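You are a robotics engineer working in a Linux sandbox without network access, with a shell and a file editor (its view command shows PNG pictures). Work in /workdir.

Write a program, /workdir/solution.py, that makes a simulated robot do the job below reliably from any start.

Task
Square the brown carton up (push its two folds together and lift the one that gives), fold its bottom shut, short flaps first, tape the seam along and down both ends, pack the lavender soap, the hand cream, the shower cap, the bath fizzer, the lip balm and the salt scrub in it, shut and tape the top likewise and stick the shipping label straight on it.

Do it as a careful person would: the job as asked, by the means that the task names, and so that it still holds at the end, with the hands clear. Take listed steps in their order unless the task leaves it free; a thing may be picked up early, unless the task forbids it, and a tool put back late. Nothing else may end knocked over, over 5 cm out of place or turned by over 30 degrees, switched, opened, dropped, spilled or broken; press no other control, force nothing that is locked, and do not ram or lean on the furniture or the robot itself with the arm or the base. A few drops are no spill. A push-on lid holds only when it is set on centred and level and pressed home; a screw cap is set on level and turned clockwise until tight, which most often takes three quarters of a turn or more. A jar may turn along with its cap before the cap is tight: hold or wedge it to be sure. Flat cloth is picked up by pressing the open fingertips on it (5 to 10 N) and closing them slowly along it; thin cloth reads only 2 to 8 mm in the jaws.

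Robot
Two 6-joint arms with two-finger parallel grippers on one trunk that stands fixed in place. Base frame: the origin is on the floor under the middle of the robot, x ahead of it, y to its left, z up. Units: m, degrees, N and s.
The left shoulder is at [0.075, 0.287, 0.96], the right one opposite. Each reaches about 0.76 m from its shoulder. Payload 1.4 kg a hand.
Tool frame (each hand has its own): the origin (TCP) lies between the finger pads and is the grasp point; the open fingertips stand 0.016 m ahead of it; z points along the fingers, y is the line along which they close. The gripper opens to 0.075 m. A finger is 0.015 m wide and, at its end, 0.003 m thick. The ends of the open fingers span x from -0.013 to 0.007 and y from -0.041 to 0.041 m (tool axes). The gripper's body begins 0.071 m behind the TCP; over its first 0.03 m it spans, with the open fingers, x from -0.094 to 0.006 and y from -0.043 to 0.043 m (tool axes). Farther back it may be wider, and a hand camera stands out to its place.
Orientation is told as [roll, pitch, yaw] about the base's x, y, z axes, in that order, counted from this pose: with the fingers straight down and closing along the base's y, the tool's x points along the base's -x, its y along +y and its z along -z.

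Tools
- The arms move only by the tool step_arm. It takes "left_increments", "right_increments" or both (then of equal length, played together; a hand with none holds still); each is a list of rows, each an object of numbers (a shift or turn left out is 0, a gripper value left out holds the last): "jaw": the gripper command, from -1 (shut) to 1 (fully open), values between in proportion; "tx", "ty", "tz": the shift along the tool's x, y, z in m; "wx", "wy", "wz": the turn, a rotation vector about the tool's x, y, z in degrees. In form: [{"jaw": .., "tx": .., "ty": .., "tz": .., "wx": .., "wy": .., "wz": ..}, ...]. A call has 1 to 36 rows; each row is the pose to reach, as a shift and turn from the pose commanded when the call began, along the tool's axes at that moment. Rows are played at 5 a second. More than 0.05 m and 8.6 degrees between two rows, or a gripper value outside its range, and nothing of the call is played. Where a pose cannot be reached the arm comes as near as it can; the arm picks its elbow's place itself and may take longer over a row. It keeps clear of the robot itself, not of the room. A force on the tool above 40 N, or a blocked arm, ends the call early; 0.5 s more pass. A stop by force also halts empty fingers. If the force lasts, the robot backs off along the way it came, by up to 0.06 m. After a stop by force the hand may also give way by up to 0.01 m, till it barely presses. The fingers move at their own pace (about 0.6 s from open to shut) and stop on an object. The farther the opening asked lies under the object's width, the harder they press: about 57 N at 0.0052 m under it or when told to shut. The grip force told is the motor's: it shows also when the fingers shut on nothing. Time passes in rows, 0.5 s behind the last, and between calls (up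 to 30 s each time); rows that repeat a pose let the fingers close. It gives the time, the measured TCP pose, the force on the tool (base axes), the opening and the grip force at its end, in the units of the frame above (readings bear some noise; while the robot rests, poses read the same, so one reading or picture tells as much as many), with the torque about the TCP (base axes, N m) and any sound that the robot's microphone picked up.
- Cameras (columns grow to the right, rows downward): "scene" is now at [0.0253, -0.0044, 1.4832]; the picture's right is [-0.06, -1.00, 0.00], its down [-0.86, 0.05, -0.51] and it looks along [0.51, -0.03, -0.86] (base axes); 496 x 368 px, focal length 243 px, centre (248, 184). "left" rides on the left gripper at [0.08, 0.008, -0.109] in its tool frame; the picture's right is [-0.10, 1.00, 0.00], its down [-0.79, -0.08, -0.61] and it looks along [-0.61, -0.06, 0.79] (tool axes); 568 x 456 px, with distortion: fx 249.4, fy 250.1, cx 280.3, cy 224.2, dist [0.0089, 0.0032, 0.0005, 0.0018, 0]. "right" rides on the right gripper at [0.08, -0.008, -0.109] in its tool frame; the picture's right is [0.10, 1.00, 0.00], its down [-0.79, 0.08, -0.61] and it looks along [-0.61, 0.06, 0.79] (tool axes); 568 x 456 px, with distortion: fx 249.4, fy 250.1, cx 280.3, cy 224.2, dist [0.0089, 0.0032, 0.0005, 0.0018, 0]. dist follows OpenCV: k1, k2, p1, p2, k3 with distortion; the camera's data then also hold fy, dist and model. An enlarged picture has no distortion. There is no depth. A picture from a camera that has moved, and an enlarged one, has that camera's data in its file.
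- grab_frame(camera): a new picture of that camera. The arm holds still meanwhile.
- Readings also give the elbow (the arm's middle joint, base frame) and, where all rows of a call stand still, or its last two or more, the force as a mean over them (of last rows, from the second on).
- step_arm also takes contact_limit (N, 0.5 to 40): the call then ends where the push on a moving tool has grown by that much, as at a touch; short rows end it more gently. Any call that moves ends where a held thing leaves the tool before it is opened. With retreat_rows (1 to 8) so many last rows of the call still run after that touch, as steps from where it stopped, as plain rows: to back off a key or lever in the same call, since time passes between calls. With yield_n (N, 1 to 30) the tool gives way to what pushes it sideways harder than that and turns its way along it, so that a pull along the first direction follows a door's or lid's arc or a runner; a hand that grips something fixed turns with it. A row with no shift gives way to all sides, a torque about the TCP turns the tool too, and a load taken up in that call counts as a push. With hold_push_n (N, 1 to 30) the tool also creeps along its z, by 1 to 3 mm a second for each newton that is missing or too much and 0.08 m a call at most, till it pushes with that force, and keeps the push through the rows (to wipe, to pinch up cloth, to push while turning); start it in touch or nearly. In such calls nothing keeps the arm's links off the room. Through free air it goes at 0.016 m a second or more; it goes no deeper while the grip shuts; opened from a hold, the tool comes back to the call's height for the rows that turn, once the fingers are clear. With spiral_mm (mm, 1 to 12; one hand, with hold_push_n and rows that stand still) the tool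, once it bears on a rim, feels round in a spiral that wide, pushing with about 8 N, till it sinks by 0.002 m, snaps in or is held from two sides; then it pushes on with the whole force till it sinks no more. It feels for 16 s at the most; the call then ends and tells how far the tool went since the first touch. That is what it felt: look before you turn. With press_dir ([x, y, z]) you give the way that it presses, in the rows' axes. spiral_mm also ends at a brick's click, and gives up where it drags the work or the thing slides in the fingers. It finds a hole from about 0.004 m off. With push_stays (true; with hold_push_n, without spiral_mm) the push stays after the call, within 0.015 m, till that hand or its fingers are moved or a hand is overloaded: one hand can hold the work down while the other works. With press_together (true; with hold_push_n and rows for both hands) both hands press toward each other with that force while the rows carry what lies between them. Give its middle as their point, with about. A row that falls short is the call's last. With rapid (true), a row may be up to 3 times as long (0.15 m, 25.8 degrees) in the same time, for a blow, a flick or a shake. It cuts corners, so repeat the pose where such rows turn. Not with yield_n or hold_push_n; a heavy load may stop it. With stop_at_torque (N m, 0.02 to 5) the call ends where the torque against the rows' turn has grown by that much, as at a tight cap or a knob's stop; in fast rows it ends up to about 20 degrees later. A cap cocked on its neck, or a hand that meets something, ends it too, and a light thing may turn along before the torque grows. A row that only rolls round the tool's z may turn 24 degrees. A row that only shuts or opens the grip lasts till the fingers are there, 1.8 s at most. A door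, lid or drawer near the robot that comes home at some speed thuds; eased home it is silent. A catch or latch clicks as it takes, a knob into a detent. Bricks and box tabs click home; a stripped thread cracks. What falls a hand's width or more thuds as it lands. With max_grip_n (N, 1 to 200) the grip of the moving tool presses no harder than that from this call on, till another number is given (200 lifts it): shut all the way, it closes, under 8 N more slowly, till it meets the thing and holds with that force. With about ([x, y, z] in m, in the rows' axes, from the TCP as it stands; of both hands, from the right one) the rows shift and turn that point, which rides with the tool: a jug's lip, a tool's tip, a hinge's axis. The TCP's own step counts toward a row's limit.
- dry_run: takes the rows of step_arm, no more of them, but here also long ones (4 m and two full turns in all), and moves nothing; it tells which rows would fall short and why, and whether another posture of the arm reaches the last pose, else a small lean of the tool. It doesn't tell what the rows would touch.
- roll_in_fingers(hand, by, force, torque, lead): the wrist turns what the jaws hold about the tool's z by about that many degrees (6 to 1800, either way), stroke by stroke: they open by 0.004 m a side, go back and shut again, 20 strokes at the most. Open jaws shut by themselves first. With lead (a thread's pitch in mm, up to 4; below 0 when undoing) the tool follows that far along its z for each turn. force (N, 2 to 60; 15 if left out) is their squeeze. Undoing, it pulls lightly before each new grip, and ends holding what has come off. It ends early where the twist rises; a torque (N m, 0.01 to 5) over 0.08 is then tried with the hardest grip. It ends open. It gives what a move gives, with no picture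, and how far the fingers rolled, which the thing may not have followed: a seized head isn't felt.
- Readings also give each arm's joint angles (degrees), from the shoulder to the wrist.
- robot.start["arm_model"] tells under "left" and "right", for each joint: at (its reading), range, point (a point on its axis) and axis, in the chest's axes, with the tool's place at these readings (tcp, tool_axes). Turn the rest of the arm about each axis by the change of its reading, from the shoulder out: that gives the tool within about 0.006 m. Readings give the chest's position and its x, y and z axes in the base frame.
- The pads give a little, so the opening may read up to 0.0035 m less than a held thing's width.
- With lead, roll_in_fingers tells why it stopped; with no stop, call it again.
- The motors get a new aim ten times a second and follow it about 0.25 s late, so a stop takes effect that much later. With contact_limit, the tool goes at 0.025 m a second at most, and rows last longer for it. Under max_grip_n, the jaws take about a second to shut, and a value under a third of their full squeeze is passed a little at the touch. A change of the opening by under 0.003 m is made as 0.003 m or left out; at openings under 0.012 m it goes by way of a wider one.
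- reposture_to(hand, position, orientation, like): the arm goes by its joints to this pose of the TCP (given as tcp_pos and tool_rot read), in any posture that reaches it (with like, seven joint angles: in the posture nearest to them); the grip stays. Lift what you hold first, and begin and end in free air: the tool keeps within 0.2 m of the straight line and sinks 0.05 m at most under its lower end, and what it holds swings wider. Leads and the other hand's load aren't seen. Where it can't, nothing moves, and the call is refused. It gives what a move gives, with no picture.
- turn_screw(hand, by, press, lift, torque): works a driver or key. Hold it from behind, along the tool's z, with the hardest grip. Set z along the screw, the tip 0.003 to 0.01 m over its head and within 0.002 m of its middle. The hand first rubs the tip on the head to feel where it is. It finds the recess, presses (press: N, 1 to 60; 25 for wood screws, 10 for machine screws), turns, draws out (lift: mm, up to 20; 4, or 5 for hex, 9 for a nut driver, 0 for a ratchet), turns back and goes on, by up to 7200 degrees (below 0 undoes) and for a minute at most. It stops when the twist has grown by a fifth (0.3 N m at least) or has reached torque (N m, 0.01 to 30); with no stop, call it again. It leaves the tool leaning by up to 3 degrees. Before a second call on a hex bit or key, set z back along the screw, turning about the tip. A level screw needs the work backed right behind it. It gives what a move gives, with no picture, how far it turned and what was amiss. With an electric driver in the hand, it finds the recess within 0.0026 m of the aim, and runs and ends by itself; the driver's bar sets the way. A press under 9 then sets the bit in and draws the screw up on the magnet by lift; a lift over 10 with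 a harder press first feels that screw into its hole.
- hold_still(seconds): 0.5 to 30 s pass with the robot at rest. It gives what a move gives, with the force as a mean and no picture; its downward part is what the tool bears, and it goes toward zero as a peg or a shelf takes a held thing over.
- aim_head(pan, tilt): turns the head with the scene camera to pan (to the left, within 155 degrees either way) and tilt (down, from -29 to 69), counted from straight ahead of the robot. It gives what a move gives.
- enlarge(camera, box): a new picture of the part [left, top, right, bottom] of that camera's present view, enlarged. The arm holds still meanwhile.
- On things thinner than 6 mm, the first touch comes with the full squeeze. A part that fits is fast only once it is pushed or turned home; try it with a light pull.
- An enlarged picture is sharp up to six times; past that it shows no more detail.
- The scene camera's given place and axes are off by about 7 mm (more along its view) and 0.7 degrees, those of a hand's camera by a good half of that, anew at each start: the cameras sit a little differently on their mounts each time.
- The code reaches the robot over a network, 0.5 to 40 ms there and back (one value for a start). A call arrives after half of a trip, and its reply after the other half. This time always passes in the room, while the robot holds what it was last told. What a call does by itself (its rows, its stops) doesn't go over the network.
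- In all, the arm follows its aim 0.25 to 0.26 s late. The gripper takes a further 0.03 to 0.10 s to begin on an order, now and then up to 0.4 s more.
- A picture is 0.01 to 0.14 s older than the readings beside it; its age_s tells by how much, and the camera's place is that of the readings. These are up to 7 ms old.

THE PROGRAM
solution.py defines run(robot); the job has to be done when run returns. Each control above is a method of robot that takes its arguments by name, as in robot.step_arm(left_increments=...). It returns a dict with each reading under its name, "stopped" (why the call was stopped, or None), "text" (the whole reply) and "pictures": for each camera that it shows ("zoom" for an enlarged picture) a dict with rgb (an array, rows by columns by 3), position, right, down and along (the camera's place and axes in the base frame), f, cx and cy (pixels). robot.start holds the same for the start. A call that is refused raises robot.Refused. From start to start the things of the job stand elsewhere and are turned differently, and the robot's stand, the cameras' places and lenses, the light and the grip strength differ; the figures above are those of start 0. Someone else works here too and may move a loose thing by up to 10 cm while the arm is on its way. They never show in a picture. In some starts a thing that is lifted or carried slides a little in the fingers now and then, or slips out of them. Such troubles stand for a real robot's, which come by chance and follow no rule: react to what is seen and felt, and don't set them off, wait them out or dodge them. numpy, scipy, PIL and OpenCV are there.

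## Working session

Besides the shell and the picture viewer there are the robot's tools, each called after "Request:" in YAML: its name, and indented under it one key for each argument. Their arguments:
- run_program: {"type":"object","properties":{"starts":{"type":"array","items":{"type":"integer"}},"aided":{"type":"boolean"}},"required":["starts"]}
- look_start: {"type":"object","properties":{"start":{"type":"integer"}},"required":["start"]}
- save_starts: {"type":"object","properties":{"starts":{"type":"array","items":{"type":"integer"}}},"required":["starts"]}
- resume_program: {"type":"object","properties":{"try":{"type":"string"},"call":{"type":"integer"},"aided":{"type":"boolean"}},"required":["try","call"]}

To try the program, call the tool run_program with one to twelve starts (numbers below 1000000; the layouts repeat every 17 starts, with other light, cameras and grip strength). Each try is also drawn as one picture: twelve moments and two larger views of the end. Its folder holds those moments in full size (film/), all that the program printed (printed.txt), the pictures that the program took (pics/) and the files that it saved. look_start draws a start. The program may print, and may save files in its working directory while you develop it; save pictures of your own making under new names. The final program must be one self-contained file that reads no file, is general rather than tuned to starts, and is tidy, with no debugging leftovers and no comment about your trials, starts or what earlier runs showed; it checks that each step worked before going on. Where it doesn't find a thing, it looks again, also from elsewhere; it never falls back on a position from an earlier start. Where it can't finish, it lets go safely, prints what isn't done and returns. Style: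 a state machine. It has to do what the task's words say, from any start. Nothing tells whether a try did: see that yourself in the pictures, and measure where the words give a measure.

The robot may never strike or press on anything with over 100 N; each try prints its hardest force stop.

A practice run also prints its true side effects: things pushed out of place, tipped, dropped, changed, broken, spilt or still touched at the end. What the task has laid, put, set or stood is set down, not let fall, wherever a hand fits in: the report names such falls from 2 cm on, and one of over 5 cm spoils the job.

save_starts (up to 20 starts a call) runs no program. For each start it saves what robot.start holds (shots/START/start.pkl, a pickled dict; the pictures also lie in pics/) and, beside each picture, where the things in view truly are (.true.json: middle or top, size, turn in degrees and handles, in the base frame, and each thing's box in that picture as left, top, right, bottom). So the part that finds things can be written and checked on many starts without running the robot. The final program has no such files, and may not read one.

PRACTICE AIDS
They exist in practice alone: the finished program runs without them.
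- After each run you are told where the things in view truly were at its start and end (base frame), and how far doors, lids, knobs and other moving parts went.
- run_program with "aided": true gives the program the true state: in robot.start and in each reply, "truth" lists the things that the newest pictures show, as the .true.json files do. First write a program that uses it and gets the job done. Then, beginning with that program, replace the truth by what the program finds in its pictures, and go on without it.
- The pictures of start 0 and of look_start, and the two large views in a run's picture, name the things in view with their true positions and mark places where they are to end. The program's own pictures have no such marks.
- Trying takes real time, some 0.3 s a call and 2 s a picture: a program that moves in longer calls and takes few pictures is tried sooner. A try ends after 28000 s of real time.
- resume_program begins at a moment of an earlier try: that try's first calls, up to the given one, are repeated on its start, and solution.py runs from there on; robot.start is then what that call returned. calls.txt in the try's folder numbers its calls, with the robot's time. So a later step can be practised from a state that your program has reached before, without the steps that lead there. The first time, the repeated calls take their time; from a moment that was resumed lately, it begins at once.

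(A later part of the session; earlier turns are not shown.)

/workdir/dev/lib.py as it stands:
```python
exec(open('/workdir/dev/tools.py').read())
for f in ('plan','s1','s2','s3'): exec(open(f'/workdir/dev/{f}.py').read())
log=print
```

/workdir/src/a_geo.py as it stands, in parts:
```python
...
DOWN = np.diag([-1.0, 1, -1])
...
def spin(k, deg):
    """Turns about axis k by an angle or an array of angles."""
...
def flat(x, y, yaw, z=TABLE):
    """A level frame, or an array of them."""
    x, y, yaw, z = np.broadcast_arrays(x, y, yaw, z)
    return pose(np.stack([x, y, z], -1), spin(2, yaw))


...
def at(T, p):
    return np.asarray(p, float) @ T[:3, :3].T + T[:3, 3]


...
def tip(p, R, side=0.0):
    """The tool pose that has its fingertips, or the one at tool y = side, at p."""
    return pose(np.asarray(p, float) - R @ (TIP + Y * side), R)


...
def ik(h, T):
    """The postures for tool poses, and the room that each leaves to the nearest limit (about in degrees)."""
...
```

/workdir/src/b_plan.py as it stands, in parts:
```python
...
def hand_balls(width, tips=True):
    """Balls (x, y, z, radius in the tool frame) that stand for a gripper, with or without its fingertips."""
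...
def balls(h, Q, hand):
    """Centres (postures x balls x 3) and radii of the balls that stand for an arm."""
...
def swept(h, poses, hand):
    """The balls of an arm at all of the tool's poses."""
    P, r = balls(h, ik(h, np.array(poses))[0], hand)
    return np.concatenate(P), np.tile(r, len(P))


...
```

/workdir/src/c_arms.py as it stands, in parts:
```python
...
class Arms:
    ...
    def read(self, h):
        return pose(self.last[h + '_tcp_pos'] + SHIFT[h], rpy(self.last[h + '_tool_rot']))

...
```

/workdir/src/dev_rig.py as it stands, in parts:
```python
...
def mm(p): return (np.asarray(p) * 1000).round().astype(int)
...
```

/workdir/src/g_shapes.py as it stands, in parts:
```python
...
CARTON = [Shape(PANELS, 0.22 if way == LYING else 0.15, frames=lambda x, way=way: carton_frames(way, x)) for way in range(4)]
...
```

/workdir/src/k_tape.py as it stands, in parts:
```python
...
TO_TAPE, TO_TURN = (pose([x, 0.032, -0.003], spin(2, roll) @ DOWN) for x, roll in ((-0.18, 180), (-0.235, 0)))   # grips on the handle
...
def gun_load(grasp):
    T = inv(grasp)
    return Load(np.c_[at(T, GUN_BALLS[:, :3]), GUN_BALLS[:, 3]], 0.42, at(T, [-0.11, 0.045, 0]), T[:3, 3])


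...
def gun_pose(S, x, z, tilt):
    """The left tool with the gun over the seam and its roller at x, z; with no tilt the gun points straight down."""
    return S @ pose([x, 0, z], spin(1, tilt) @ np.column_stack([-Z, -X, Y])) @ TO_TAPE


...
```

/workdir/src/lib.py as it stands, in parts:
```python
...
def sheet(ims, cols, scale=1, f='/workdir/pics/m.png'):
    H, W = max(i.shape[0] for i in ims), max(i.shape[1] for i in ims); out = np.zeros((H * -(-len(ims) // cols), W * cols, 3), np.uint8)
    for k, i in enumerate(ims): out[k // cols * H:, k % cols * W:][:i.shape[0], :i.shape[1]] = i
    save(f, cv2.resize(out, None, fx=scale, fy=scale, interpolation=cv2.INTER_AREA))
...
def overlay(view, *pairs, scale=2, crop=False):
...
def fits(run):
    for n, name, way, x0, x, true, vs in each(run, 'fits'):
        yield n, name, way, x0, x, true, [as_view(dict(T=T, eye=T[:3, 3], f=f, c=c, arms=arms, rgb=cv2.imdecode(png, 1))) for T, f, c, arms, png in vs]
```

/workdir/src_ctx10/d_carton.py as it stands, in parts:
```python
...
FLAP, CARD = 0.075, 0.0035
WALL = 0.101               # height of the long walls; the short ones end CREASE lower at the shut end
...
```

```bash
cd /workdir; for s in 1 8 9; do echo "#### $s"; sed -n '/== tape/,$p' runs/074_start$s/log.txt | grep -v "heard: rip$" | sed -e 's/np.float64//g' | cut -c1-170 | sed '/TROUBLE/q'; done
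```

```text
#### 1
== tape call 304 t 385 cpu 61
   choose shut_long right 28 room 25 clear 17 apart 34
   trace left 0.0 55/39 56/36 56/32 56/29 56/25 56/21 55/16
[309] shut l [-46  20 185] e[ 4 -1  3] 2d F[-1  2 -6] w0 | r [-306 -230  242] e[ 0 -3 -2] 0d F[0 0 1] w0
      [310] snap 441 22 33 89 90 90 90 30
[318] shut l [-46  20 185] e[ 4 -1  3] 2d F[-1  0 -8] w0 | r [ 58  -2 186] e[ 4 -3  0] 1d F[ -2   1 -14] w65
      [319] snap 442 22 33 89 90 90 90 88
   choose back_off left 5 room 55 clear 21 apart 47
      [324] see tape gun: 511 359 -55 r0.84 n177 | true 513 361 -54
[330] gun l [-180   31  -17] e[ 0 -1  2] 0d F[0 2 0] w22
[335] ('hover', ((-0.1435), 0.1295, 0)) l [-142    1  128] e[ 1  1 -2] 0d F[1 0 0] w22 | r [ 52   3 185] e[-2  2 -1] 1d F[  0   0 -13] w65
[336] [-0.126  0.13   0.   ] l [-123    1  129] e[2 1 0] 1d F[4 0 0] w22 | r [ 52   3 185] e[-2  2 -1] 1d F[  1   0 -14] w65
[337] [-0.126  0.13   0.   ] l [-123    1  130] e[2 1 0] 0d F[4 1 1] w22 | r [ 52   3 185] e[-2  2 -1] 1d F[  0  -1 -15] w65
      [338] snap 442 23 33 89 90 90 nan 90
[339] [-0.126  0.145  0.   ] l [-123   -3  148] e[ 0 -3  4] 1d F[5 2 1] w22 | r [ 52   3 185] e[-2  2 -1] 1d F[  1  -1 -14] w65
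[340] [-0.126  0.158  0.   ] l [-124   -2  158] e[ 0 -2  0] 1d F[3 0 3] w22 | r [ 52   3 185] e[-2  2 -1] 1d F[  1  -1 -13] w65
[341] [-0.126  0.17   0.   ] l [-123   -1  171] e[ 1 -1  1] 0d F[4 1 2] w22 | r [ 52   3 185] e[-2  2 -1] 1d F[  1   0 -14] w65
[343] ('hover', (-0.108, 0.1935, 0)) l [-106   -1  193] e[ 0 -1  0] 0d F[0 2 1] w22 | r [ 52   3 185] e[-2  2 -1] 1d F[ -1   0 -14] w65
[344] [-0.105  0.192  0.   ] l [-115    4  185] e[-12   4  -6] 2d F[ 2  1 -3] w22 | r [ 52   3 185] e[-2  2 -1] 1d F[  0  -1 -14] w65
[345] [-0.105  0.192  0.   ] l [-115    0  185] e[-12   0  -6] 2d F[ 3 -2 -5] w22 | r [ 52   3 185] e[-2  2 -1] 1d F[  0   0 -14] w65
[346] [-0.09   0.192  0.   ] l [-116   -3  186] e[-28  -3   1] 5d F[ 5  0 -8] w22 | r [ 52   3 185] e[-2  2 -1] 1d F[  1   0 -14] w65
TROUBLE tape the roller is caught
#### 8
== tape call 297 t 379 cpu 57
   choose shut_long right 30 room 29 clear 21 apart 32
   trace left 0.0 43/40 43/37 44/34 44/30 43/25 43/21 42/16
[305] shut l [-45  23 186] e[5 2 4] 1d F[-1  3 -7] w0 | r [-270 -282  247] e[-2 -1  3] 1d F[1 0 0] w0
      [306] snap 405 39 31 88 90 90 90 38
[314] shut l [-45  24 186] e[5 3 4] 1d F[-2  0 -8] w0 | r [ 53   2 185] e[-1  1 -1] 1d F[  1   0 -14] w66
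      [315] snap 404 40 31 88 90 90 90 90
   choose back_off left 6 room 41 clear 18 apart 53
      [320] see tape gun: 458 360 -55 r0.86 n175 | true 456 359 -55
[327] gun l [-179   33  -19] e[1 1 0] 0d F[ 0 -4 -2] w22
[333] ('hover', ((-0.1435), 0.1295, 0)) l [-143    2  127] e[ 0  2 -2] 0d F[0 0 2] w22 | r [ 54   1 185] e[ 0  1 -1] 1d F[  1   0 -16] w66
[334] [-0.126  0.13   0.   ] l [-127   -2  130] e[-1 -2  1] 1d F[5 0 1] w22 | r [ 54   1 185] e[ 0  1 -1] 1d F[  1   1 -16] w66
[335] [-0.126  0.13   0.   ] l [-126   -2  130] e[-1 -2  1] 1d F[2 2 0] w22 | r [ 54   1 185] e[ 0  1 -1] 1d F[  0  -1 -16] w66
      [336] snap 404 41 31 88 90 90 nan 90
[337] [-0.126  0.145  0.   ] l [-126   -4  149] e[ 0 -4  4] 1d F[5 0 3] w22 | r [ 54   1 185] e[ 0  1 -1] 1d F[  0  -1 -16] w66
[338] [-0.126  0.158  0.   ] l [-125   -4  159] e[ 1 -4  1] 1d F[3 1 2] w22 | r [ 54   1 185] e[ 0  1 -1] 1d F[  0   0 -16] w66
[339] [-0.126  0.17   0.   ] l [-125   -1  172] e[ 2 -1  2] 0d F[3 1 2] w22 | r [ 54   1 185] e[ 0  1 -1] 1d F[  1   0 -15] w66
[342] ('hover', (-0.108, 0.1935, 0)) l [-110    1  193] e[-1  1  0] 0d F[-1  1  1] w22 | r [ 54   1 185] e[ 0  1 -1] 1d F[  0   0 -15] w66
[343] [-0.105  0.192  0.   ] l [-122    9  181] e[-16   9 -11] 4d F[ 3 -2  0] w22 | r [ 54   1 185] e[ 0  1 -1] 1d F[  1  -1 -16] w66
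[344] [-0.105  0.192  0.   ] l [-125   21  156] e[-20  21 -35] 7d F[ 3  0 -1] w22 | r [ 54   1 185] e[ 0  1 -1] 1d F[  1   1 -15] w66
TROUBLE tape the roller is caught
#### 9
== tape call 317 t 424 cpu 83
   choose shut_long right 29 room 30 clear 19 apart 31
   trace left 0.0 48/41 48/38 49/34 49/30 48/26 48/22 47/17
[322] shut l [-47  19 187] e[ 3 -2  5] 1d F[ 1 -1 -9] w0 | r [-284 -244  246] e[1 0 2] 0d F[ 0  0 -1] w0
      [323] snap 412 19 34 88 90 90 90 35
[328] shut l [-48  20 187] e[ 2 -1  5] 1d F[ 1  0 -8] w0 | r [ 56   3 186] e[2 2 0] 1d F[  0   0 -14] w66
      [329] snap 410 25 34 89 90 90 90 89
   choose back_off left 6 room 47 clear 19 apart 51
      [334] see tape gun: 432 361 -55 r0.85 n154 | true 435 359 -54
[337] gun l [-180   33  -19] e[0 1 0] 0d F[ 0  0 -3] w22
[342] ('hover', ((-0.1435), 0.1295, 0)) l [-143    1  128] e[ 0  1 -2] 1d F[ 0 -1 -2] w22 | r [ 51   4 186] e[-3  3  0] 1d F[  0   0 -14] w66
[343] [-0.126  0.13   0.   ] l [-128    0  128] e[-2  0 -2] 1d F[5 0 2] w22 | r [ 51   4 186] e[-3  3  0] 1d F[  0   0 -15] w66
[344] [-0.126  0.13   0.   ] l [-128    0  128] e[-2  0 -2] 0d F[3 0 2] w22 | r [ 51   4 186] e[-3  3  0] 1d F[  0   1 -15] w66
      [345] snap 411 24 34 89 90 90 nan 90
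[346] [-0.126  0.145  0.   ] l [-128   -5  147] e[ 0 -5  3] 1d F[2 0 3] w22 | r [ 51   4 186] e[-3  3  0] 1d F[  1   0 -15] w66
[347] [-0.126  0.158  0.   ] l [-128   -2  158] e[-1 -2  0] 1d F[5 0 3] w22 | r [ 51   4 186] e[-3  3  0] 1d F[ -1   0 -15] w66
[348] [-0.126  0.17   0.   ] l [-127   -1  172] e[ 0 -1  2] 1d F[2 0 3] w22 | r [ 51   4 186] e[-3  3  0] 1d F[  0   0 -15] w66
[350] ('hover', (-0.108, 0.1935, 0)) l [-111   -3  194] e[-1 -3  1] 1d F[-1  2  1] w22 | r [ 51   4 186] e[-3  3  0] 1d F[ -1   0 -15] w66
[351] [-0.105  0.192  0.   ] l [-119    1  189] e[-12   1  -3] 2d F[ 1 -2 -1] w22 | r [ 51   4 186] e[-3  3  0] 1d F[  0   0 -14] w66
[352] [-0.105  0.192  0.   ] l [-121    0  188] e[-14   0  -3] 3d F[ 2  0 -6] w22 | r [ 51   4 186] e[-3  3  0] 1d F[  0  -1 -16] w66
[353] [-0.09   0.192  0.   ] l [-128    3  181] e[-36   3  -7] 7d F[ 6 -1 -4] w22 | r [ 51   4 186] e[-3  3  0] 1d F[  0   0 -15] w66
TROUBLE tape the roller is caught
```

```bash
cd /workdir/src; cat > /tmp/t2.py <<'E'
exec(open('/workdir/src/lib.py').read())
ims=[]
for n,name,way,x0,x,true,vs in fits('074_start11'):
    if name=='carton' and n in (379,387):
        ims.append(cv2.resize(vs[0].rgb,None,fx=1.5,fy=1.5)); ims.append(overlay(vs[0],(CARTON[way],x),scale=1.5))
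sheet(ims[:2],2)
E
python3 /tmp/t2.py; cat e_eyes.py | head -120
```

```text
# ------------------------------------------------------------------- sight

class View:
    """A picture freed of distortion, the camera's pose, and the balls that stand for the arms in it."""

    def __init__(self, picture, T, arms):
        self.T, self.eye, self.arms = T, T[:3, 3], arms
        self.f, self.c = V(picture['f'], picture.get('fy', picture['f'])), V(picture['cx'], picture['cy']) - 0.5
        self.rgb, self.nearest, self.tints = np.ascontiguousarray(picture['rgb'], np.uint8), None, {}
        if 'dist' in picture:
            K = np.array([[self.f[0], 0, self.c[0]], [0, self.f[1], self.c[1]], [0, 0, 1]])
            maps = cv2.initUndistortRectifyMap(K, V(*picture['dist']), None, K, self.rgb.shape[1::-1], cv2.CV_32FC1)
            self.rgb = cv2.remap(self.rgb, *maps, cv2.INTER_CUBIC, borderMode=cv2.BORDER_REPLICATE)

    def pixel(self, P):
        d = (P - self.eye) @ self.T[:3, :3]
        return d[..., :2] / np.maximum(d[..., 2:], 0.01) * self.f + self.c

    def ray(self, uv):
        return np.c_[(uv - self.c) / self.f, np.ones(len(uv))] @ self.T[:3, :3].T

    def shows(self, P, margin=0.007):
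        """Which points lie in the picture and not behind an arm."""
        (O, r), d, uv = self.arms, P - self.eye, self.pixel(P)
        far, apart = np.linalg.norm(d, axis=1, keepdims=True), np.linalg.norm(O - self.eye, axis=1)
        t = d / far @ (O - self.eye).T
        behind = (apart ** 2 - t * t < (r + margin) ** 2) & (t > 0) & (t < far + r) & (apart > r + 0.03)
        return ~behind.any(1) & np.all((uv > 3) & (uv < V(*self.rgb.shape[1::-1]) - 4), 1)

    def edges(self):
        """For twelve directions, at twice the picture's size: the distance to the nearest edge that runs so, in eighths of a pixel."""
        if self.nearest is None:
            fine = cv2.resize(np.log(self.rgb.astype(np.float32) + 25), None, fx=2, fy=2, interpolation=cv2.INTER_CUBIC)
            fine = cv2.GaussianBlur(fine, (0, 0), 1.5)
            dx, dy = (cv2.Sobel(fine, -1, *d) / 4 for d in ((1, 0), (0, 1)))
            a, b = (cv2.GaussianBlur(m.mean(2), (0, 0), 1) for m in (dx * dx - dy * dy, 2 * dx * dy))
            steep, across = np.hypot(a, b) ** 0.5, np.arctan2(b, a) / 2
            least = max(0.011, 2.2 * np.median(steep))
            edge = cv2.Canny(*((steep * f(across) * 2e4).astype(np.int16) for f in (np.cos, np.sin)), least * 2e4, least * 3.5e4, L2gradient=True) > 0
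            maps = [cv2.distanceTransform(1 - (edge & (np.abs(wrap(np.degrees(across) + 90 - 15 * k, 180)) < 16)).astype(np.uint8), cv2.DIST_L2, 5) for k in range(12)]
            self.nearest = np.minimum(np.array(maps) * 4, 255).astype(np.uint8)
        return self.nearest

    def match(self, P, along, blur):
        """How well points on edges that run along given directions agree with the picture; blur is in metres."""
        nearest, uv = self.edges(), self.pixel(P)
        d = self.pixel(P + 0.002 * along) - uv
        k = np.rint(np.arctan2(d[..., 1], d[..., 0]) * 12 / np.pi).astype(int)
        u, v = (np.clip((uv[..., i] * 2 + 1).astype(int), 0, nearest.shape[2 - i] - 1) for i in (0, 1))
        width = max(1.2, blur * self.f[0] / np.linalg.norm(P.reshape(-1, 3)[::17].mean(0) - self.eye))
        bell = np.exp(-0.5 * (np.arange(256) / 8 / min(width, 14)) ** 2)
        return bell[nearest[k % 12, v, u]] - 0.4 * bell[nearest[(k + 6) % 12, v, u]]

    def tinted(self, P, paint, blur):
        """How much the picture has of a paint (hue, least saturation) round the points."""
        key = paint, max(1, round(blur * self.f[0] / np.linalg.norm(P.reshape(-1, 3)[0] - self.eye)))
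        if key not in self.tints:
            hue, saturation, light = cv2.cvtColor(self.rgb.astype(np.float32), cv2.COLOR_RGB2HSV).transpose(2, 0, 1)
            tint = np.clip((saturation - paint[1]) / 0.1, 0, 1) * np.exp(-(wrap(hue - paint[0]) / 24) ** 4) * (light > 35)
            self.tints[key] = cv2.GaussianBlur(tint, (0, 0), key[1])
        u, v = np.moveaxis(np.clip(self.pixel(P) + 0.5, 0, V(*self.rgb.shape[1::-1]) - 1).astype(int), -1, 0)
        return self.tints[key][v, u]

    def features(self):
        keys, signs = cv2.SIFT_create(1500, contrastThreshold=0.02).detectAndCompute(cv2.cvtColor(self.rgb, cv2.COLOR_RGB2GRAY), None)
        uv = np.array([k.pt for k in keys]) - 0.25
        ok = self.shows(self.eye + 3 * self.ray(uv), 0.012)
        return (uv[ok] - self.c) / self.f, np.sqrt(signs[ok] / signs[ok].sum(1, keepdims=True))


def given_pose(picture):
    R = np.column_stack([picture['right'], picture['down'], picture['along']])
    return pose(picture['position'], Rotation.from_matrix(R).as_matrix())


def nudge(v):
    return pose(v[:3], Rotation.from_rotvec(v[3:]).as_matrix())


def differ(A, B):
    """Shifts and turns from the poses B to the poses A."""
    return np.c_[A[:, :3, 3] - B[:, :3, 3], rotvec(A[:, :3, :3] @ B[:, :3, :3].transpose(0, 2, 1))].ravel()


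def find_tracks(found, P, slack):
    """Spots that show in three pictures or more: for each sighting its picture, its spot and its direction.

    The camera poses P may be off by the slack (radians)."""
    rays = [np.c_[xy, np.ones(len(xy))] @ T[:3, :3].T for (xy, _), T in zip(found, P)]
    rays = [(u / np.linalg.norm(u, axis=1, keepdims=True)).astype(np.float32) for u in rays]
    first, pairs = np.cumsum([0] + [len(u) for u in rays]), []
    for i, j in zip(*np.triu_indices(len(P), 1)):
        base = (P[j, :3, 3] - P[i, :3, 3]).astype(np.float32)
        if base.any():
            across = np.cross(base, rays[i])
            off = np.abs(across / np.linalg.norm(across, axis=1, keepdims=True) @ rays[j].T)
            possible = (off < slack) & (rays[j] @ base < (rays[i] @ base)[:, None] + slack * np.linalg.norm(base))
        else:
            possible = rays[i] @ rays[j].T > np.cos(0.004)
        alike = found[i][1] @ found[j][1].T * possible
        a, b = np.arange(len(alike)), alike.argmax(1)
        best, mutual = alike[a, b], alike.argmax(0)[b] == a
        alike[a, b] = 0
        ok = np.flatnonzero(mutual & (1 - best < 0.55 * (1 - np.maximum(alike.max(1), 0.84))))
        if slack > 0.05:
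            agree = cv2.findEssentialMat(found[i][0][ok], found[j][0][b[ok]], np.eye(3), cv2.RANSAC, 0.99, 0.004, 300)[1] if len(ok) >= 12 else None
            ok = ok[agree[:, 0] > 0] if agree is not None and agree.sum() >= 12 else ok[:0]
        if len(ok) >= 4:
            pairs.append(np.c_[first[i] + ok, first[j] + b[ok]])
    if len(pairs) < len(P):
        raise Trouble('the pictures have too little in common')
    pairs = np.concatenate(pairs)
    spot = connected_components(sparse.coo_matrix((np.ones(len(pairs)), pairs.T), (first[-1],) * 2), directed=False)[1]
    picture = np.repeat(np.arange(len(P)), np.diff(first))
    count, distinct = np.bincount(spot), np.bincount(np.unique(np.c_[spot, picture], axis=0)[:, 0])
    ok = ((count >= 3) & (count <= distinct * 1.2))[spot]
    return picture[ok], np.unique(spot[ok], return_inverse=True)[1], np.concatenate([xy for xy, _ in found])[ok]


def triangulate(P, spot, xy):
```

```bash
cd /workdir/src; cat f_fit.py g_shapes.py
```

```text
class Solid:
    """A box or an upright cylinder between two corners: points on its edges, the edges' directions, and its faces."""

    def __init__(self, lo, hi, round=False, step=0.009, frame=np.eye(4)):
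        middle, half, self.box = (V(*lo) + V(*hi)) / 2, (V(*hi) - V(*lo)) / 2, (frame, lo, hi)
        if round:
            a = np.linspace(0, 360, int(6.3 * half[0] / step) + 6, endpoint=False)
            out = np.c_[cos(a), sin(a), 0 * a]
            P, D = np.r_[out + Z, out - Z], np.tile(np.cross(Z, out), (2, 1))
            N = np.r_[out, [Z, -Z]]
        else:
            counts = np.rint(2 * half / step).astype(int)
            rows = [(np.roll([(2 * i + 1) / n - 1, a, b], k), np.eye(3)[k]) for k, n in enumerate(counts) for i in range(n) for a in (-1, 1) for b in (-1, 1)]
            (P, D), N = np.array(rows).transpose(1, 0, 2), np.r_[np.eye(3), -np.eye(3)]
        self.points, self.along, self.normals = at(frame, middle + P * half), D @ frame[:3, :3].T, N @ frame[:3, :3].T
        self.offsets = self.normals @ at(frame, middle) + np.linalg.norm(N * half, axis=1) - 0.0006

    def above(self, z):
        """Leaves out the edges up to a height."""
        self.points, self.along = (a[self.points[:, 2] > z] for a in (self.points, self.along))
        return self

    def hides(self, eye, P):
        """Which points lie in or behind it."""
        gap_to_face, rate = self.offsets - self.normals @ eye, (P - eye) @ self.normals.T + 1e-12
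        enter = np.where(rate < 0, gap_to_face / rate, 0).max(1)
        return enter < np.minimum(np.where(rate > 0, gap_to_face / rate, 1).min(1), 1)


class Shape:
    """A thing made of solids. frames(x) places them for rows x of its measures, which begin with x, y and heading.

    Its size is about its radius; the paint, if it has a telling one, is a hue and the least saturation."""

    def __init__(self, solids, size, paint=None, frames=None, z=TABLE):
        self.solids, self.size, self.paint, self.z = solids, size, paint, z
        self.frames = frames or (lambda x: np.repeat(flat(*x.T[:3], z + x[:, 3:].sum(1))[:, None], len(solids), 1))
        self.count = sum(len(s.points) for s in solids)

    def points(self, x, keep=None):
        parts = np.split(np.ones(self.count, bool) if keep is None else keep, np.cumsum([len(s.points) for s in self.solids])[:-1])
        frames = self.frames(x).transpose(1, 0, 3, 2)
        return (np.concatenate([s.points[k] @ F[:, :3, :3] + F[:, 3:, :3] for s, k, F in zip(self.solids, parts, frames)], 1),
                np.concatenate([s.along[k] @ F[:, :3, :3] for s, k, F in zip(self.solids, parts, frames)], 1))

    def middle(self, x):
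        return self.points(x[None])[0][0].mean(0)

    def blocks(self, x):
        return [block(F @ s.box[0], *s.box[1:]) for s, F in zip(self.solids, self.frames(x[None])[0])]

    def hides(self, x, eye, P):
        return np.any([s.hides(at(inv(F), eye), at(inv(F), P)) for s, F in zip(self.solids, self.frames(x[None])[0])], 0)

    def visible(self, view, x, others=()):
        """The points that show past the arms and the other things; with None for these, all that face the camera."""
        P = self.points(x[None])[0][0]
        keep = ~np.any([shape.hides(y, view.eye, P) for shape, y in [(self, x), *(others or ())]], 0)
        if others is not None:
            keep[keep] = view.shows(P[keep])
        return keep

    def agreement(self, view, rows, keep, blur):
        P, along = self.points(rows, keep)
        edges = view.match(P, along, blur).mean(1)
        if self.paint is None:
            return edges
        return 0.75 * edges + 0.5 * np.minimum(view.tinted(P + 0.15 * (P.mean(1, keepdims=True) - P), self.paint, blur).mean(1), 0.5)

    def scores(self, views, rows, x, blur, others=(), most=400):
        """For rows of measures near x: the sum of the agreement of the points that show; and how many these are."""
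        total, count = np.zeros(len(rows)), 0
        for view in views:
            keep = self.visible(view, x, others)
            shown = keep.sum()
            if shown:
                keep[np.random.default_rng(0).permutation(np.flatnonzero(keep))[most:]] = False
                total += shown * np.concatenate([self.agreement(view, rows[k:k + 500], keep, blur) for k in range(0, len(rows), 500)])
            count += shown
        return total, count

    def rate(self, views, x, others=()):
        """How much speaks for the measures x, their mean agreement with the pictures, and the number of points that show."""
        total, count = self.scores(views, x[None], x, 0.0012, others, self.count)
        return total[0] - 0.15 * count, total[0] / max(count, 1), count

    def refine(self, views, x, spread, others=(), blur=0.006):
        """Draws measures round x again and again, each time closer about the best ones."""
        rng, centre, width = np.random.default_rng(0), x, spread
        for blur in np.geomspace(blur, 0.001, 9):
            rows = x + width * rng.normal(size=(60 + 25 * np.count_nonzero(spread), len(x)))
            total, count = self.scores(views, rows, x, blur, others, 300)
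            total -= 0.15 * (((rows - centre) / (spread + 1e-9)) ** 2).sum(1)
            best = rows[np.argsort(-total)[:len(rows) // 12]]
            x, width = best.mean(0), 0.7 * best.std(0) + 0.35 * width
        return x

    def search(self, views, x, reach, spread=(), others=(), tries=4):
        """The best fit within the reach (x, y, heading) of x; the spread is that of its further measures."""
        step = 0.012 * min(1, self.size / 0.06) * V(1, 1, 70 / self.size)
        xs, ys, turns = (np.arange(-int(r / s), int(r / s) + 1) * s for r, s in zip(reach, step))
        moves, middle = np.stack(np.meshgrid(xs, ys, 0), -1).reshape(-1, 3), self.middle(x)
        if self.paint and len(moves) > 200:
            moves = moves[np.argsort(-sum(view.tinted(middle + moves, self.paint, self.size / 2) for view in views))[:200]]
        groups, wide = [], max(reach[:2]) > 0.05
        for group in np.array_split(turns, 1 + int(reach[2] / 15)):
            rows = x + np.pad((moves[:, None] + group[:, None] * Z).reshape(-1, 3), ((0, 0), (0, len(x) - 3)))
            total, count = self.scores(views, rows, np.r_[x[:2], x[2] + group.mean(), x[3:]], step[0] / 2, None if wide else others, 130)
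            groups.append((rows, total / max(count, 1)))
        (rows, total), found = map(np.concatenate, zip(*groups)), []
        for _ in range(min(tries, len(rows))):
            best = rows[total.argmax()]
            total[np.all(np.abs(rows - best)[:, :3] < 1.6 * step, 1)] = -np.inf
            found.append(self.refine(views, best, np.r_[0.6 * step * (V(*reach) > 0), spread, np.zeros(len(x))][:len(x)], others, step[0] / 2))
        return max(found, key=lambda y: self.rate(views, y, others)[0])


LYING, STANDING, SIDEWAYS, UPRIGHT = range(4)


def carton_frames(way, x):
    """Frames of the walls and flaps. The measures: x, y, heading, the angle between the walls, the four flaps at the upper
    (or near) end, and the four at the other. A lying carton's frame is in the middle of its lowest wall."""
    angle, zero = x[:, 3], np.zeros(len(x))
    side = HALF[1] * cos(angle), HALF[1] * sin(angle)
    if way == LYING:
        B = flat(zero, -side[0], 0, CARD + side[1]) @ pose(R=np.column_stack([Y, -Z, -X]))
    else:
        B = {STANDING: pose(Z * (WALL / 2 + FLAP)), SIDEWAYS: pose(Z * (HALF[0] + CARD), spin(1, 90)), UPRIGHT: pose(Z * (RIM - WALL / 2))}[way]
    walls = [flat(HALF[0], 0, angle - 90, 0), flat(*side, 90, 0), flat(-HALF[0], 0, angle + 90, 0), flat(-side[0], -side[1], 270, 0)]
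    walls = (flat(*x.T[:3]) @ B)[:, None] @ np.stack(walls, 1)
    hinges = np.tile(np.eye(4), (len(x), 8, 1, 1))
    hinges[:, :, :3, :3] = np.repeat([np.eye(3), spin(0, 180)], 4, 0) @ spin(1, -x[:, 4:])
    hinges[:, :, 0, 3], hinges[:, :, 2, 3] = CARD / 2, np.outer([1, -1], [SHORT_WALL / 2, WALL / 2] * 2).ravel()
    return np.concatenate([walls, np.tile(walls, (1, 2, 1, 1)) @ hinges], 1)


SHORT_WALL = 0.094
SHUT_BELOW = V(90, 0, 0, 0, 0, 90, 90, 90, 90)
PANELS = [Solid((0, -w, -h / 2), (CARD, w, h / 2), step=0.011) for w, h in [(HALF[1], SHORT_WALL), (HALF[0], WALL)] * 2]
PANELS += [Solid((-CARD / 2, -w, 0), (CARD / 2, w, FLAP), step=0.011).above(0.001) for w in [HALF[1] - 0.004, HALF[0] - 0.0005] * 4]
CARTON = [Shape(PANELS, 0.22 if way == LYING else 0.15, frames=lambda x, way=way: carton_frames(way, x)) for way in range(4)]

# The gun's frame lies in the middle of its roller, with x from the handle to the nose and y toward the roll.
ROLLER, ROLL, GUN_HALF = 0.012, V(-0.1035, 0.0595, 0), 0.029
GUN = Shape([Solid((-0.157, 0.006, -0.024), (-0.05, 0.113, 0.0245), True, 0.006), Solid((-0.1415, 0.0215, 0), (-0.0655, 0.0975, 0.026), True, 0.006),
             Solid((-0.292, 0.0225, -0.014), (-0.163, 0.0415, 0.015), step=0.005), Solid((-0.0115, -0.0115, -0.025), (0.0115, 0.0115, 0.025), True, 0.006)],
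            0.2, (355, 0.28), z=TABLE + GUN_HALF)
FEEDER = Shape([Solid((-0.023, -0.059, 0), (0.082, 0.059, 0.074)), Solid((-0.0575, -0.0385, 0.075), (0.057, 0.0385, 0.0765), step=0.006)], 0.08)
TRAY = Shape([Solid((-0.11, -0.135, 0), (0.11, 0.135, 0.01))], 0.15)
TRAY_FLOOR = TABLE + 0.004
LEAFLET = Shape([Solid((0, -0.21, 0), (0.002, 0.21, 0.297), step=0.012, frame=pose(R=spin(1, 30)))], 0.2)
```

View /workdir/pics/m.png

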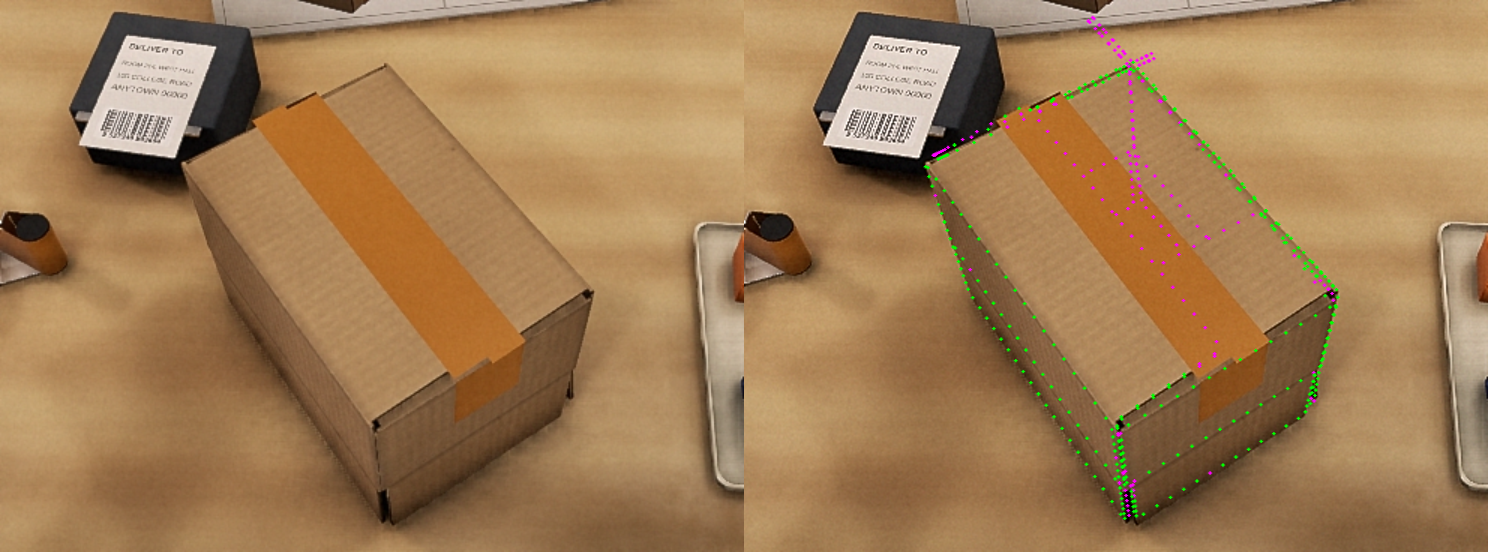

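View /workdir/runs/074_start11/film.png

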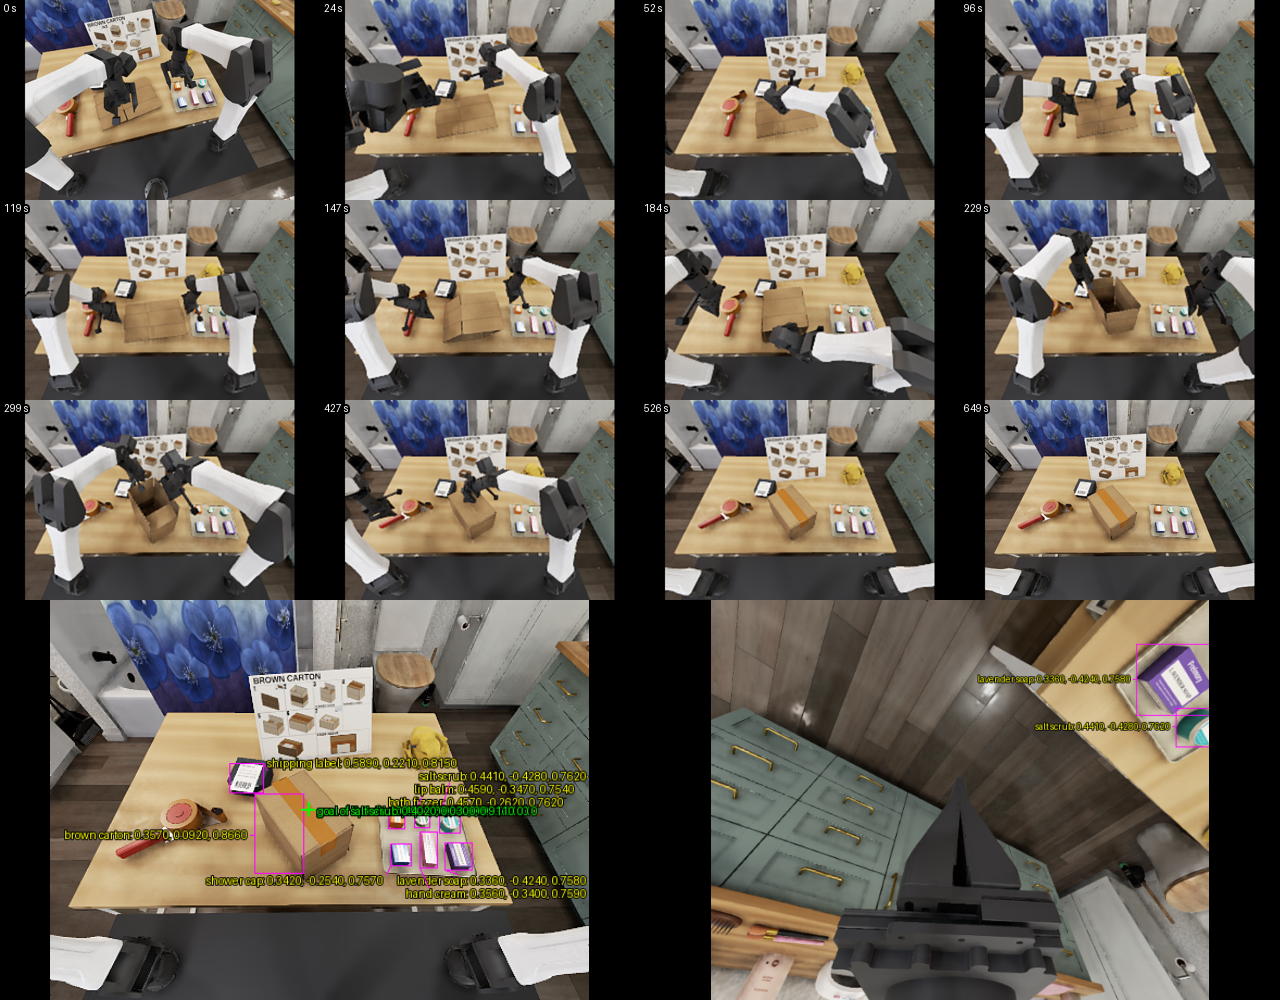

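```bash
cd /workdir/src; grep -h "leant\|struck\|bump" ../runs/074_*/log.txt ../runs/073_*/log.txt | head; cat > /tmp/t1.py <<'E'
exec(open('/workdir/src/lib.py').read())
rim=WALL+FLAP
for k,(x,y,yaw) in enumerate([(.405,.027,34),(.44,.022,33)]):
    S=flat(x,y,yaw)
    hand = np.r_[hand_balls(0.02), gun_load(TO_TAPE).balls]; nh=len(hand_balls(0.02))
    for across,lean in ((50,-60),(50,-55),(50,-50)):
        R=S[:3,:3]@spin(2,across)@spin(1,lean)@DOWN
        w=0.042/abs(R[:,1]@S[:3,1])
        p=at(S,[.08,-0.021,rim+.008]); T=tip(p+R[:,1]*np.sign(R[:,1]@S[:3,1])*(w+.003)/2,R)
        q,room=ik('right',T); P,r=balls('right',q,hand_balls(w)); P=P[0]
        for xr,z in ((-0.16,-.02),(-0.145,-.045),(-0.125,-.045),(-0.125,.02),(-.075,.015)):
            O,ro=swept('left',[gun_pose(S,xr,rim+z,0)],hand)
            d=np.linalg.norm(P[:,None]-O,axis=2)-r[:,None]-ro
            i,j=np.unravel_index(d.argmin(),d.shape)
            print(k,lean,xr,z,round(d.min()*1000),i,j-12-nh, mm(P[i]),mm(O[j]))
E
python3 /tmp/t1.py | head -16; sed -n 325,332p ../runs/074_start11/calls.txt
```

```text
   call 329 | the right forearm leant on something, up to 6 N
   call 392 | the right forearm leant on something, up to 10 N
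0 -60 -0.16 -0.02 35 5 5 [ 306 -154 1170] [ 246  -80 1171]
0 -60 -0.145 -0.045 38 5 5 [ 306 -154 1170] [ 258  -72 1146]
0 -60 -0.125 -0.045 37 6 5 [ 334 -137 1148] [ 275  -61 1146]
0 -60 -0.125 0.02 37 6 3 [ 334 -137 1148] [ 275  -61 1146]
0 -60 -0.075 0.015 35 8 -35 [ 389 -104 1105] [ 336  -41 1106]
0 -55 -0.16 -0.02 30 5 5 [ 308 -145 1178] [ 246  -80 1171]
0 -55 -0.145 -0.045 34 5 5 [ 308 -145 1178] [ 258  -72 1146]
0 -55 -0.125 -0.045 32 6 5 [ 337 -127 1159] [ 275  -61 1146]
0 -55 -0.125 0.02 31 5 4 [ 308 -145 1178] [ 275  -61 1181]
0 -55 -0.075 0.015 29 8 -36 [ 395  -91 1120] [ 336  -41 1118]
0 -50 -0.16 -0.02 27 5 5 [ 312 -135 1184] [ 246  -80 1171]
0 -50 -0.145 -0.045 31 5 5 [ 312 -135 1184] [ 258  -72 1146]
0 -50 -0.125 -0.045 29 6 5 [ 341 -116 1167] [ 275  -61 1146]
0 -50 -0.125 0.02 23 5 4 [ 312 -135 1184] [ 275  -61 1181]
0 -50 -0.075 0.015 24 7 3 [ 371  -97 1151] [ 316  -33 1141]
1 -60 -0.16 -0.02 30 5 5 [ 333 -155 1165] [ 279  -83 1171]
325 430.8 s step_arm
326 432.5 s step_arm
327 433.8 s step_arm
328 442.8 s step_arm
329 446.5 s step_arm
330 447.9 s step_arm
331 448.6 s step_arm
332 449.7 s step_arm
```

```bash
cd /workdir; sed -n '/== stand/,/== ready/p' runs/074_start9/log.txt | cut -c1-170; grep -n "call 392" runs/074_*/log.txt;  sed -n '/TROUBLE tape/,$p' runs/074_start9/log.txt | grep -v "heard: rip$" | sed -e 's/np.float64//g' | grep -v "see " | cut -c1-170; tail -22 runs/074_start11/log.txt | grep -v "see " | cut -c1-170
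```

```text
== stand call 140 t 172 cpu 35
   choose stand_up right 99 room 21 clear 10 apart 60
   stand (-0.02, 20, 57, -1)
      [142] see carton: 343 72 3 78 5 -12 -0 -3 r0.71 n203 | true 343 65 2 80 0 0 0 0
[147] pinched r [246  17 929] e[ 1  1 -1] 1d F[ 0 -1  1] w0
      [148] snap 385 76 -3 75 0 -0 0 1
TROUBLE stand the flap is not between the fingers
[148]  l [302 330 983] e[ 2  0 -1] 0d F[ 0 -1  0] w0 | r [246  17 929] e[ 1  1 -1] 1d F[ 0 -1  1] w0
   choose back_off right 0 room 49 clear 45 apart 60
   choose back_off left 1 room -3 clear 60 apart 60
   call 150 | left hand out of reach, approached as far as the arm can: row 5 (row 5: joint 4 at its end (1 is at the shoulder); short by 0.006 m and 0.0 degrees)
      [154] see tape gun: 513 403 -11 r0.88 n272 | true 513 401 -11
      [155] see label feeder: 542 268 -8 r0.86 n203 | true 543 267 -8
      [156] see carton: 342 75 -3 77 5 -13 2 0 r0.36 n333 | true 385 76 -3 90 nan nan nan nan
      [157] see carton: 385 79 -3 74 1 -13 -0 -5 r0.75 n806 | true 385 76 -3 90 nan nan nan nan
      [158] see tray: 364 -277 70 r0.87 n165 
      [159] see leaflet: 716 90 1 r0.78 n240 
      [160] see lavender soap: 305 -201 72 r0.77 n115 | true 305 -203 -107
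      [161] see hand cream: 379 -245 67 r0.89 n125 | true 379 -247 -113
      [162] see salt scrub: 272 -302 0 r0.69 n66 | true 271 -303 -110
      [163] see salt scrub: 272 -302 0 r0.69 n132 | true 271 -303 -110
      [164] see shower cap: 465 -255 -107 r0.92 n98 | true 466 -257 -107
      [165] see bath fizzer: 426 -363 -24 r0.88 n88 | true 426 -365 -113
      [166] see lip balm: 344 -342 0 r0.69 n57 | true 344 -343 -110
      [167] see lip balm: 344 -342 0 r0.69 n114 | true 344 -343 -110
== stand call 167 t 195 cpu 43
   choose stand_up right 95 room 21 clear 22 apart 60
   stand (-0.02, 20, 42, -1)
      [169] see carton: 384 78 -3 75 1 -13 1 -5 r0.75 n277 | true 385 76 -3 75 0 -0 0 1
[174] pinched r [288  24 926] e[ 8 -1  6] 3d F[ 0  1 -1] w6
      [175] snap 393 88 -7 66 0 -15 -0 1
[180] stood r [410 -63 990] e[-3 -1  9] 1d F[  2   2 -13] w2
      [181] snap 396 21 34 73 0 1 -0 -4
   choose off_flap right 5 room 21 clear 60 apart 60
      [186] see carton: 399 23 34 72 0 2 -0 -4 r0.62 n523 (246) (-27) | true 395 21 34 73 0 1 -0 -3
== ready_gun call 186 t 230 cpu 46
runs/074_start8/log.txt:191:   call 392 | the right forearm leant on something, up to 10 N
TROUBLE tape the roller is caught
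[353]  l [298 -37 921] e[-32 -17  -7] 7d F[ 5  2 -4] w22 | r [448  60 926] e[-5  1  0] 1d F[  0   0 -15] w66
   choose back_off right 5 room 36 clear 20 apart 42
   choose back_off left 4 room 31 clear -10 apart 60
   call 357 | heard: snap
== tape call 377 t 509 cpu 97
   choose shut_long right 29 room 23 clear 19 apart 39
   trace left 0.0 50/40 50/37 50/34 49/31 49/27 49/24 49/20
[383] shut l [-48  20 184] e[ 2 -1  2] 1d F[ 0 -1 -7] w0 | r [-595 -488  243] e[ 0 -1 -1] 0d F[0 0 0] w66
      [384] snap 456 58 23 89 90 90 90 90
[389] shut l [-48  20 184] e[ 2 -1  2] 1d F[ 1 -1 -8] w0 | r [ 54   4 186] e[0 3 0] 1d F[  2   1 -15] w66
      [390] snap 456 58 23 89 90 90 90 90
   choose back_off left 0 room 47 clear 19 apart 49
[398] gun l [-180   32  -19] e[0 0 0] 0d F[ 0 -3 -3] w22
[404] ('hover', ((-0.1435), 0.1295, 0)) l [-143    1  128] e[ 0  1 -2] 0d F[ 0  1 -2] w22 | r [ 52   2 185] e[-2  1 -1] 1d F[  0  -1 -14] w66
[405] [-0.126  0.13   0.   ] l [-131    1  129] e[-6  1 -1] 2d F[ 6 -3  0] w22 | r [ 52   2 185] e[-2  1 -1] 1d F[  0   1 -14] w66
[406] [-0.126  0.13   0.   ] l [-132    0  128] e[-6  0 -2] 1d F[0 2 0] w22 | r [ 52   2 185] e[-2  1 -1] 1d F[  0   0 -14] w66
      [407] snap 456 59 23 89 90 90 nan 90
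[408] [-0.126  0.145  0.   ] l [-131   -4  151] e[ 0 -4  6] 2d F[ 3 -1  0] w22 | r [ 52   2 185] e[-2  1 -1] 1d F[  0   1 -14] w66
[409] [-0.126  0.158  0.   ] l [-132   -2  159] e[ 0 -2  1] 2d F[ 5 -2  3] w22 | r [ 52   2 185] e[-2  1 -1] 1d F[  0   0 -14] w66
[410] [-0.126  0.17   0.   ] l [-131   -1  170] e[ 1 -1  0] 0d F[ 2 -1  2] w22 | r [ 52   2 185] e[-2  1 -1] 1d F[ -1   1 -14] w66
[411] ('hover', (-0.108, 0.1935, 0)) l [-113   -1  195] e[ 1 -1  1] 1d F[ 1 -2  1] w22 | r [ 52   2 185] e[-2  1 -1] 1d F[  1   0 -14] w66
[412] [-0.105  0.192  0.   ] l [-125    6  181] e[-14   6 -11] 3d F[ 2 -1 -1] w22 | r [ 52   2 185] e[-2  1 -1] 1d F[  0   0 -14] w66
[413] [-0.105  0.192  0.   ] l [-129   11  169] e[-18  11 -23] 5d F[ 1  0 -1] w22 | r [ 52   2 185] e[-2  1 -1] 1d F[  0   0 -15] w66
TROUBLE tape the roller is caught
[413]  l [335  20 909] e[-21   3 -23] 5d F[ 0  0 -1] w22 | r [505  82 925] e[-3  0 -1] 1d F[  0   0 -15] w66
   choose back_off right 5 room 28 clear 20 apart 58
   choose back_off left 3 room 30 clear 7 apart 60
   call 420 | stopped in row 2 (left hand): the force on the tool passed its limit at 43 N (the readings are from after the stop); the commanded pose is now the measured 
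TROUBLE recover clear_away stopped in row 2 (left hand): the force on the tool passed its limit at 43 N (the readings are from after the stop); the commanded pose is now 
[449] [ 0.106  0.192 62.   ] l [104  -1 192] e[ 2 -1 -1] 1d F[ 3 -1 -2] w22 | r [ 10 -55 188] e[0 3 4] 2d F[ -1   0 -14] w0
[450] ('hover', (np.float64(0.1295), 0.15999999999999998, 62)) l [125   0 164] e[0 0 2] 1d F[-1  0 -2] w22 | r [ 10 -55 188] e[0 3 4] 2d F[  0   0 -14] w0
   call 451 | heard: rip
[451] [ 0.126  0.16  62.   ] l [123   0 161] e[ 2  0 -1] 1d F[-8  1  1] w22 | r [ 10 -55 188] e[0 3 4] 2d F[  0  -1 -15] w0
[452] [ 0.126  0.16  62.   ] l [123   0 162] e[2 0 0] 1d F[ 4 -2 -1] w22 | r [ 10 -55 188] e[0 3 4] 2d F[ -1   0 -13] w0
TROUBLE tape the roller does not meet the carton
[452]  l [503 101 902] e[1 1 0] 1d F[ 4  0 -1] w22 | r [442 -10 928] e[-2  2  4] 2d F[ -1  -1 -13] w0
   choose back_off right 4 room 32 clear 24 apart 60
   choose back_off left 2 room 22 clear 5 apart 60
   call 456 | heard: snap
```

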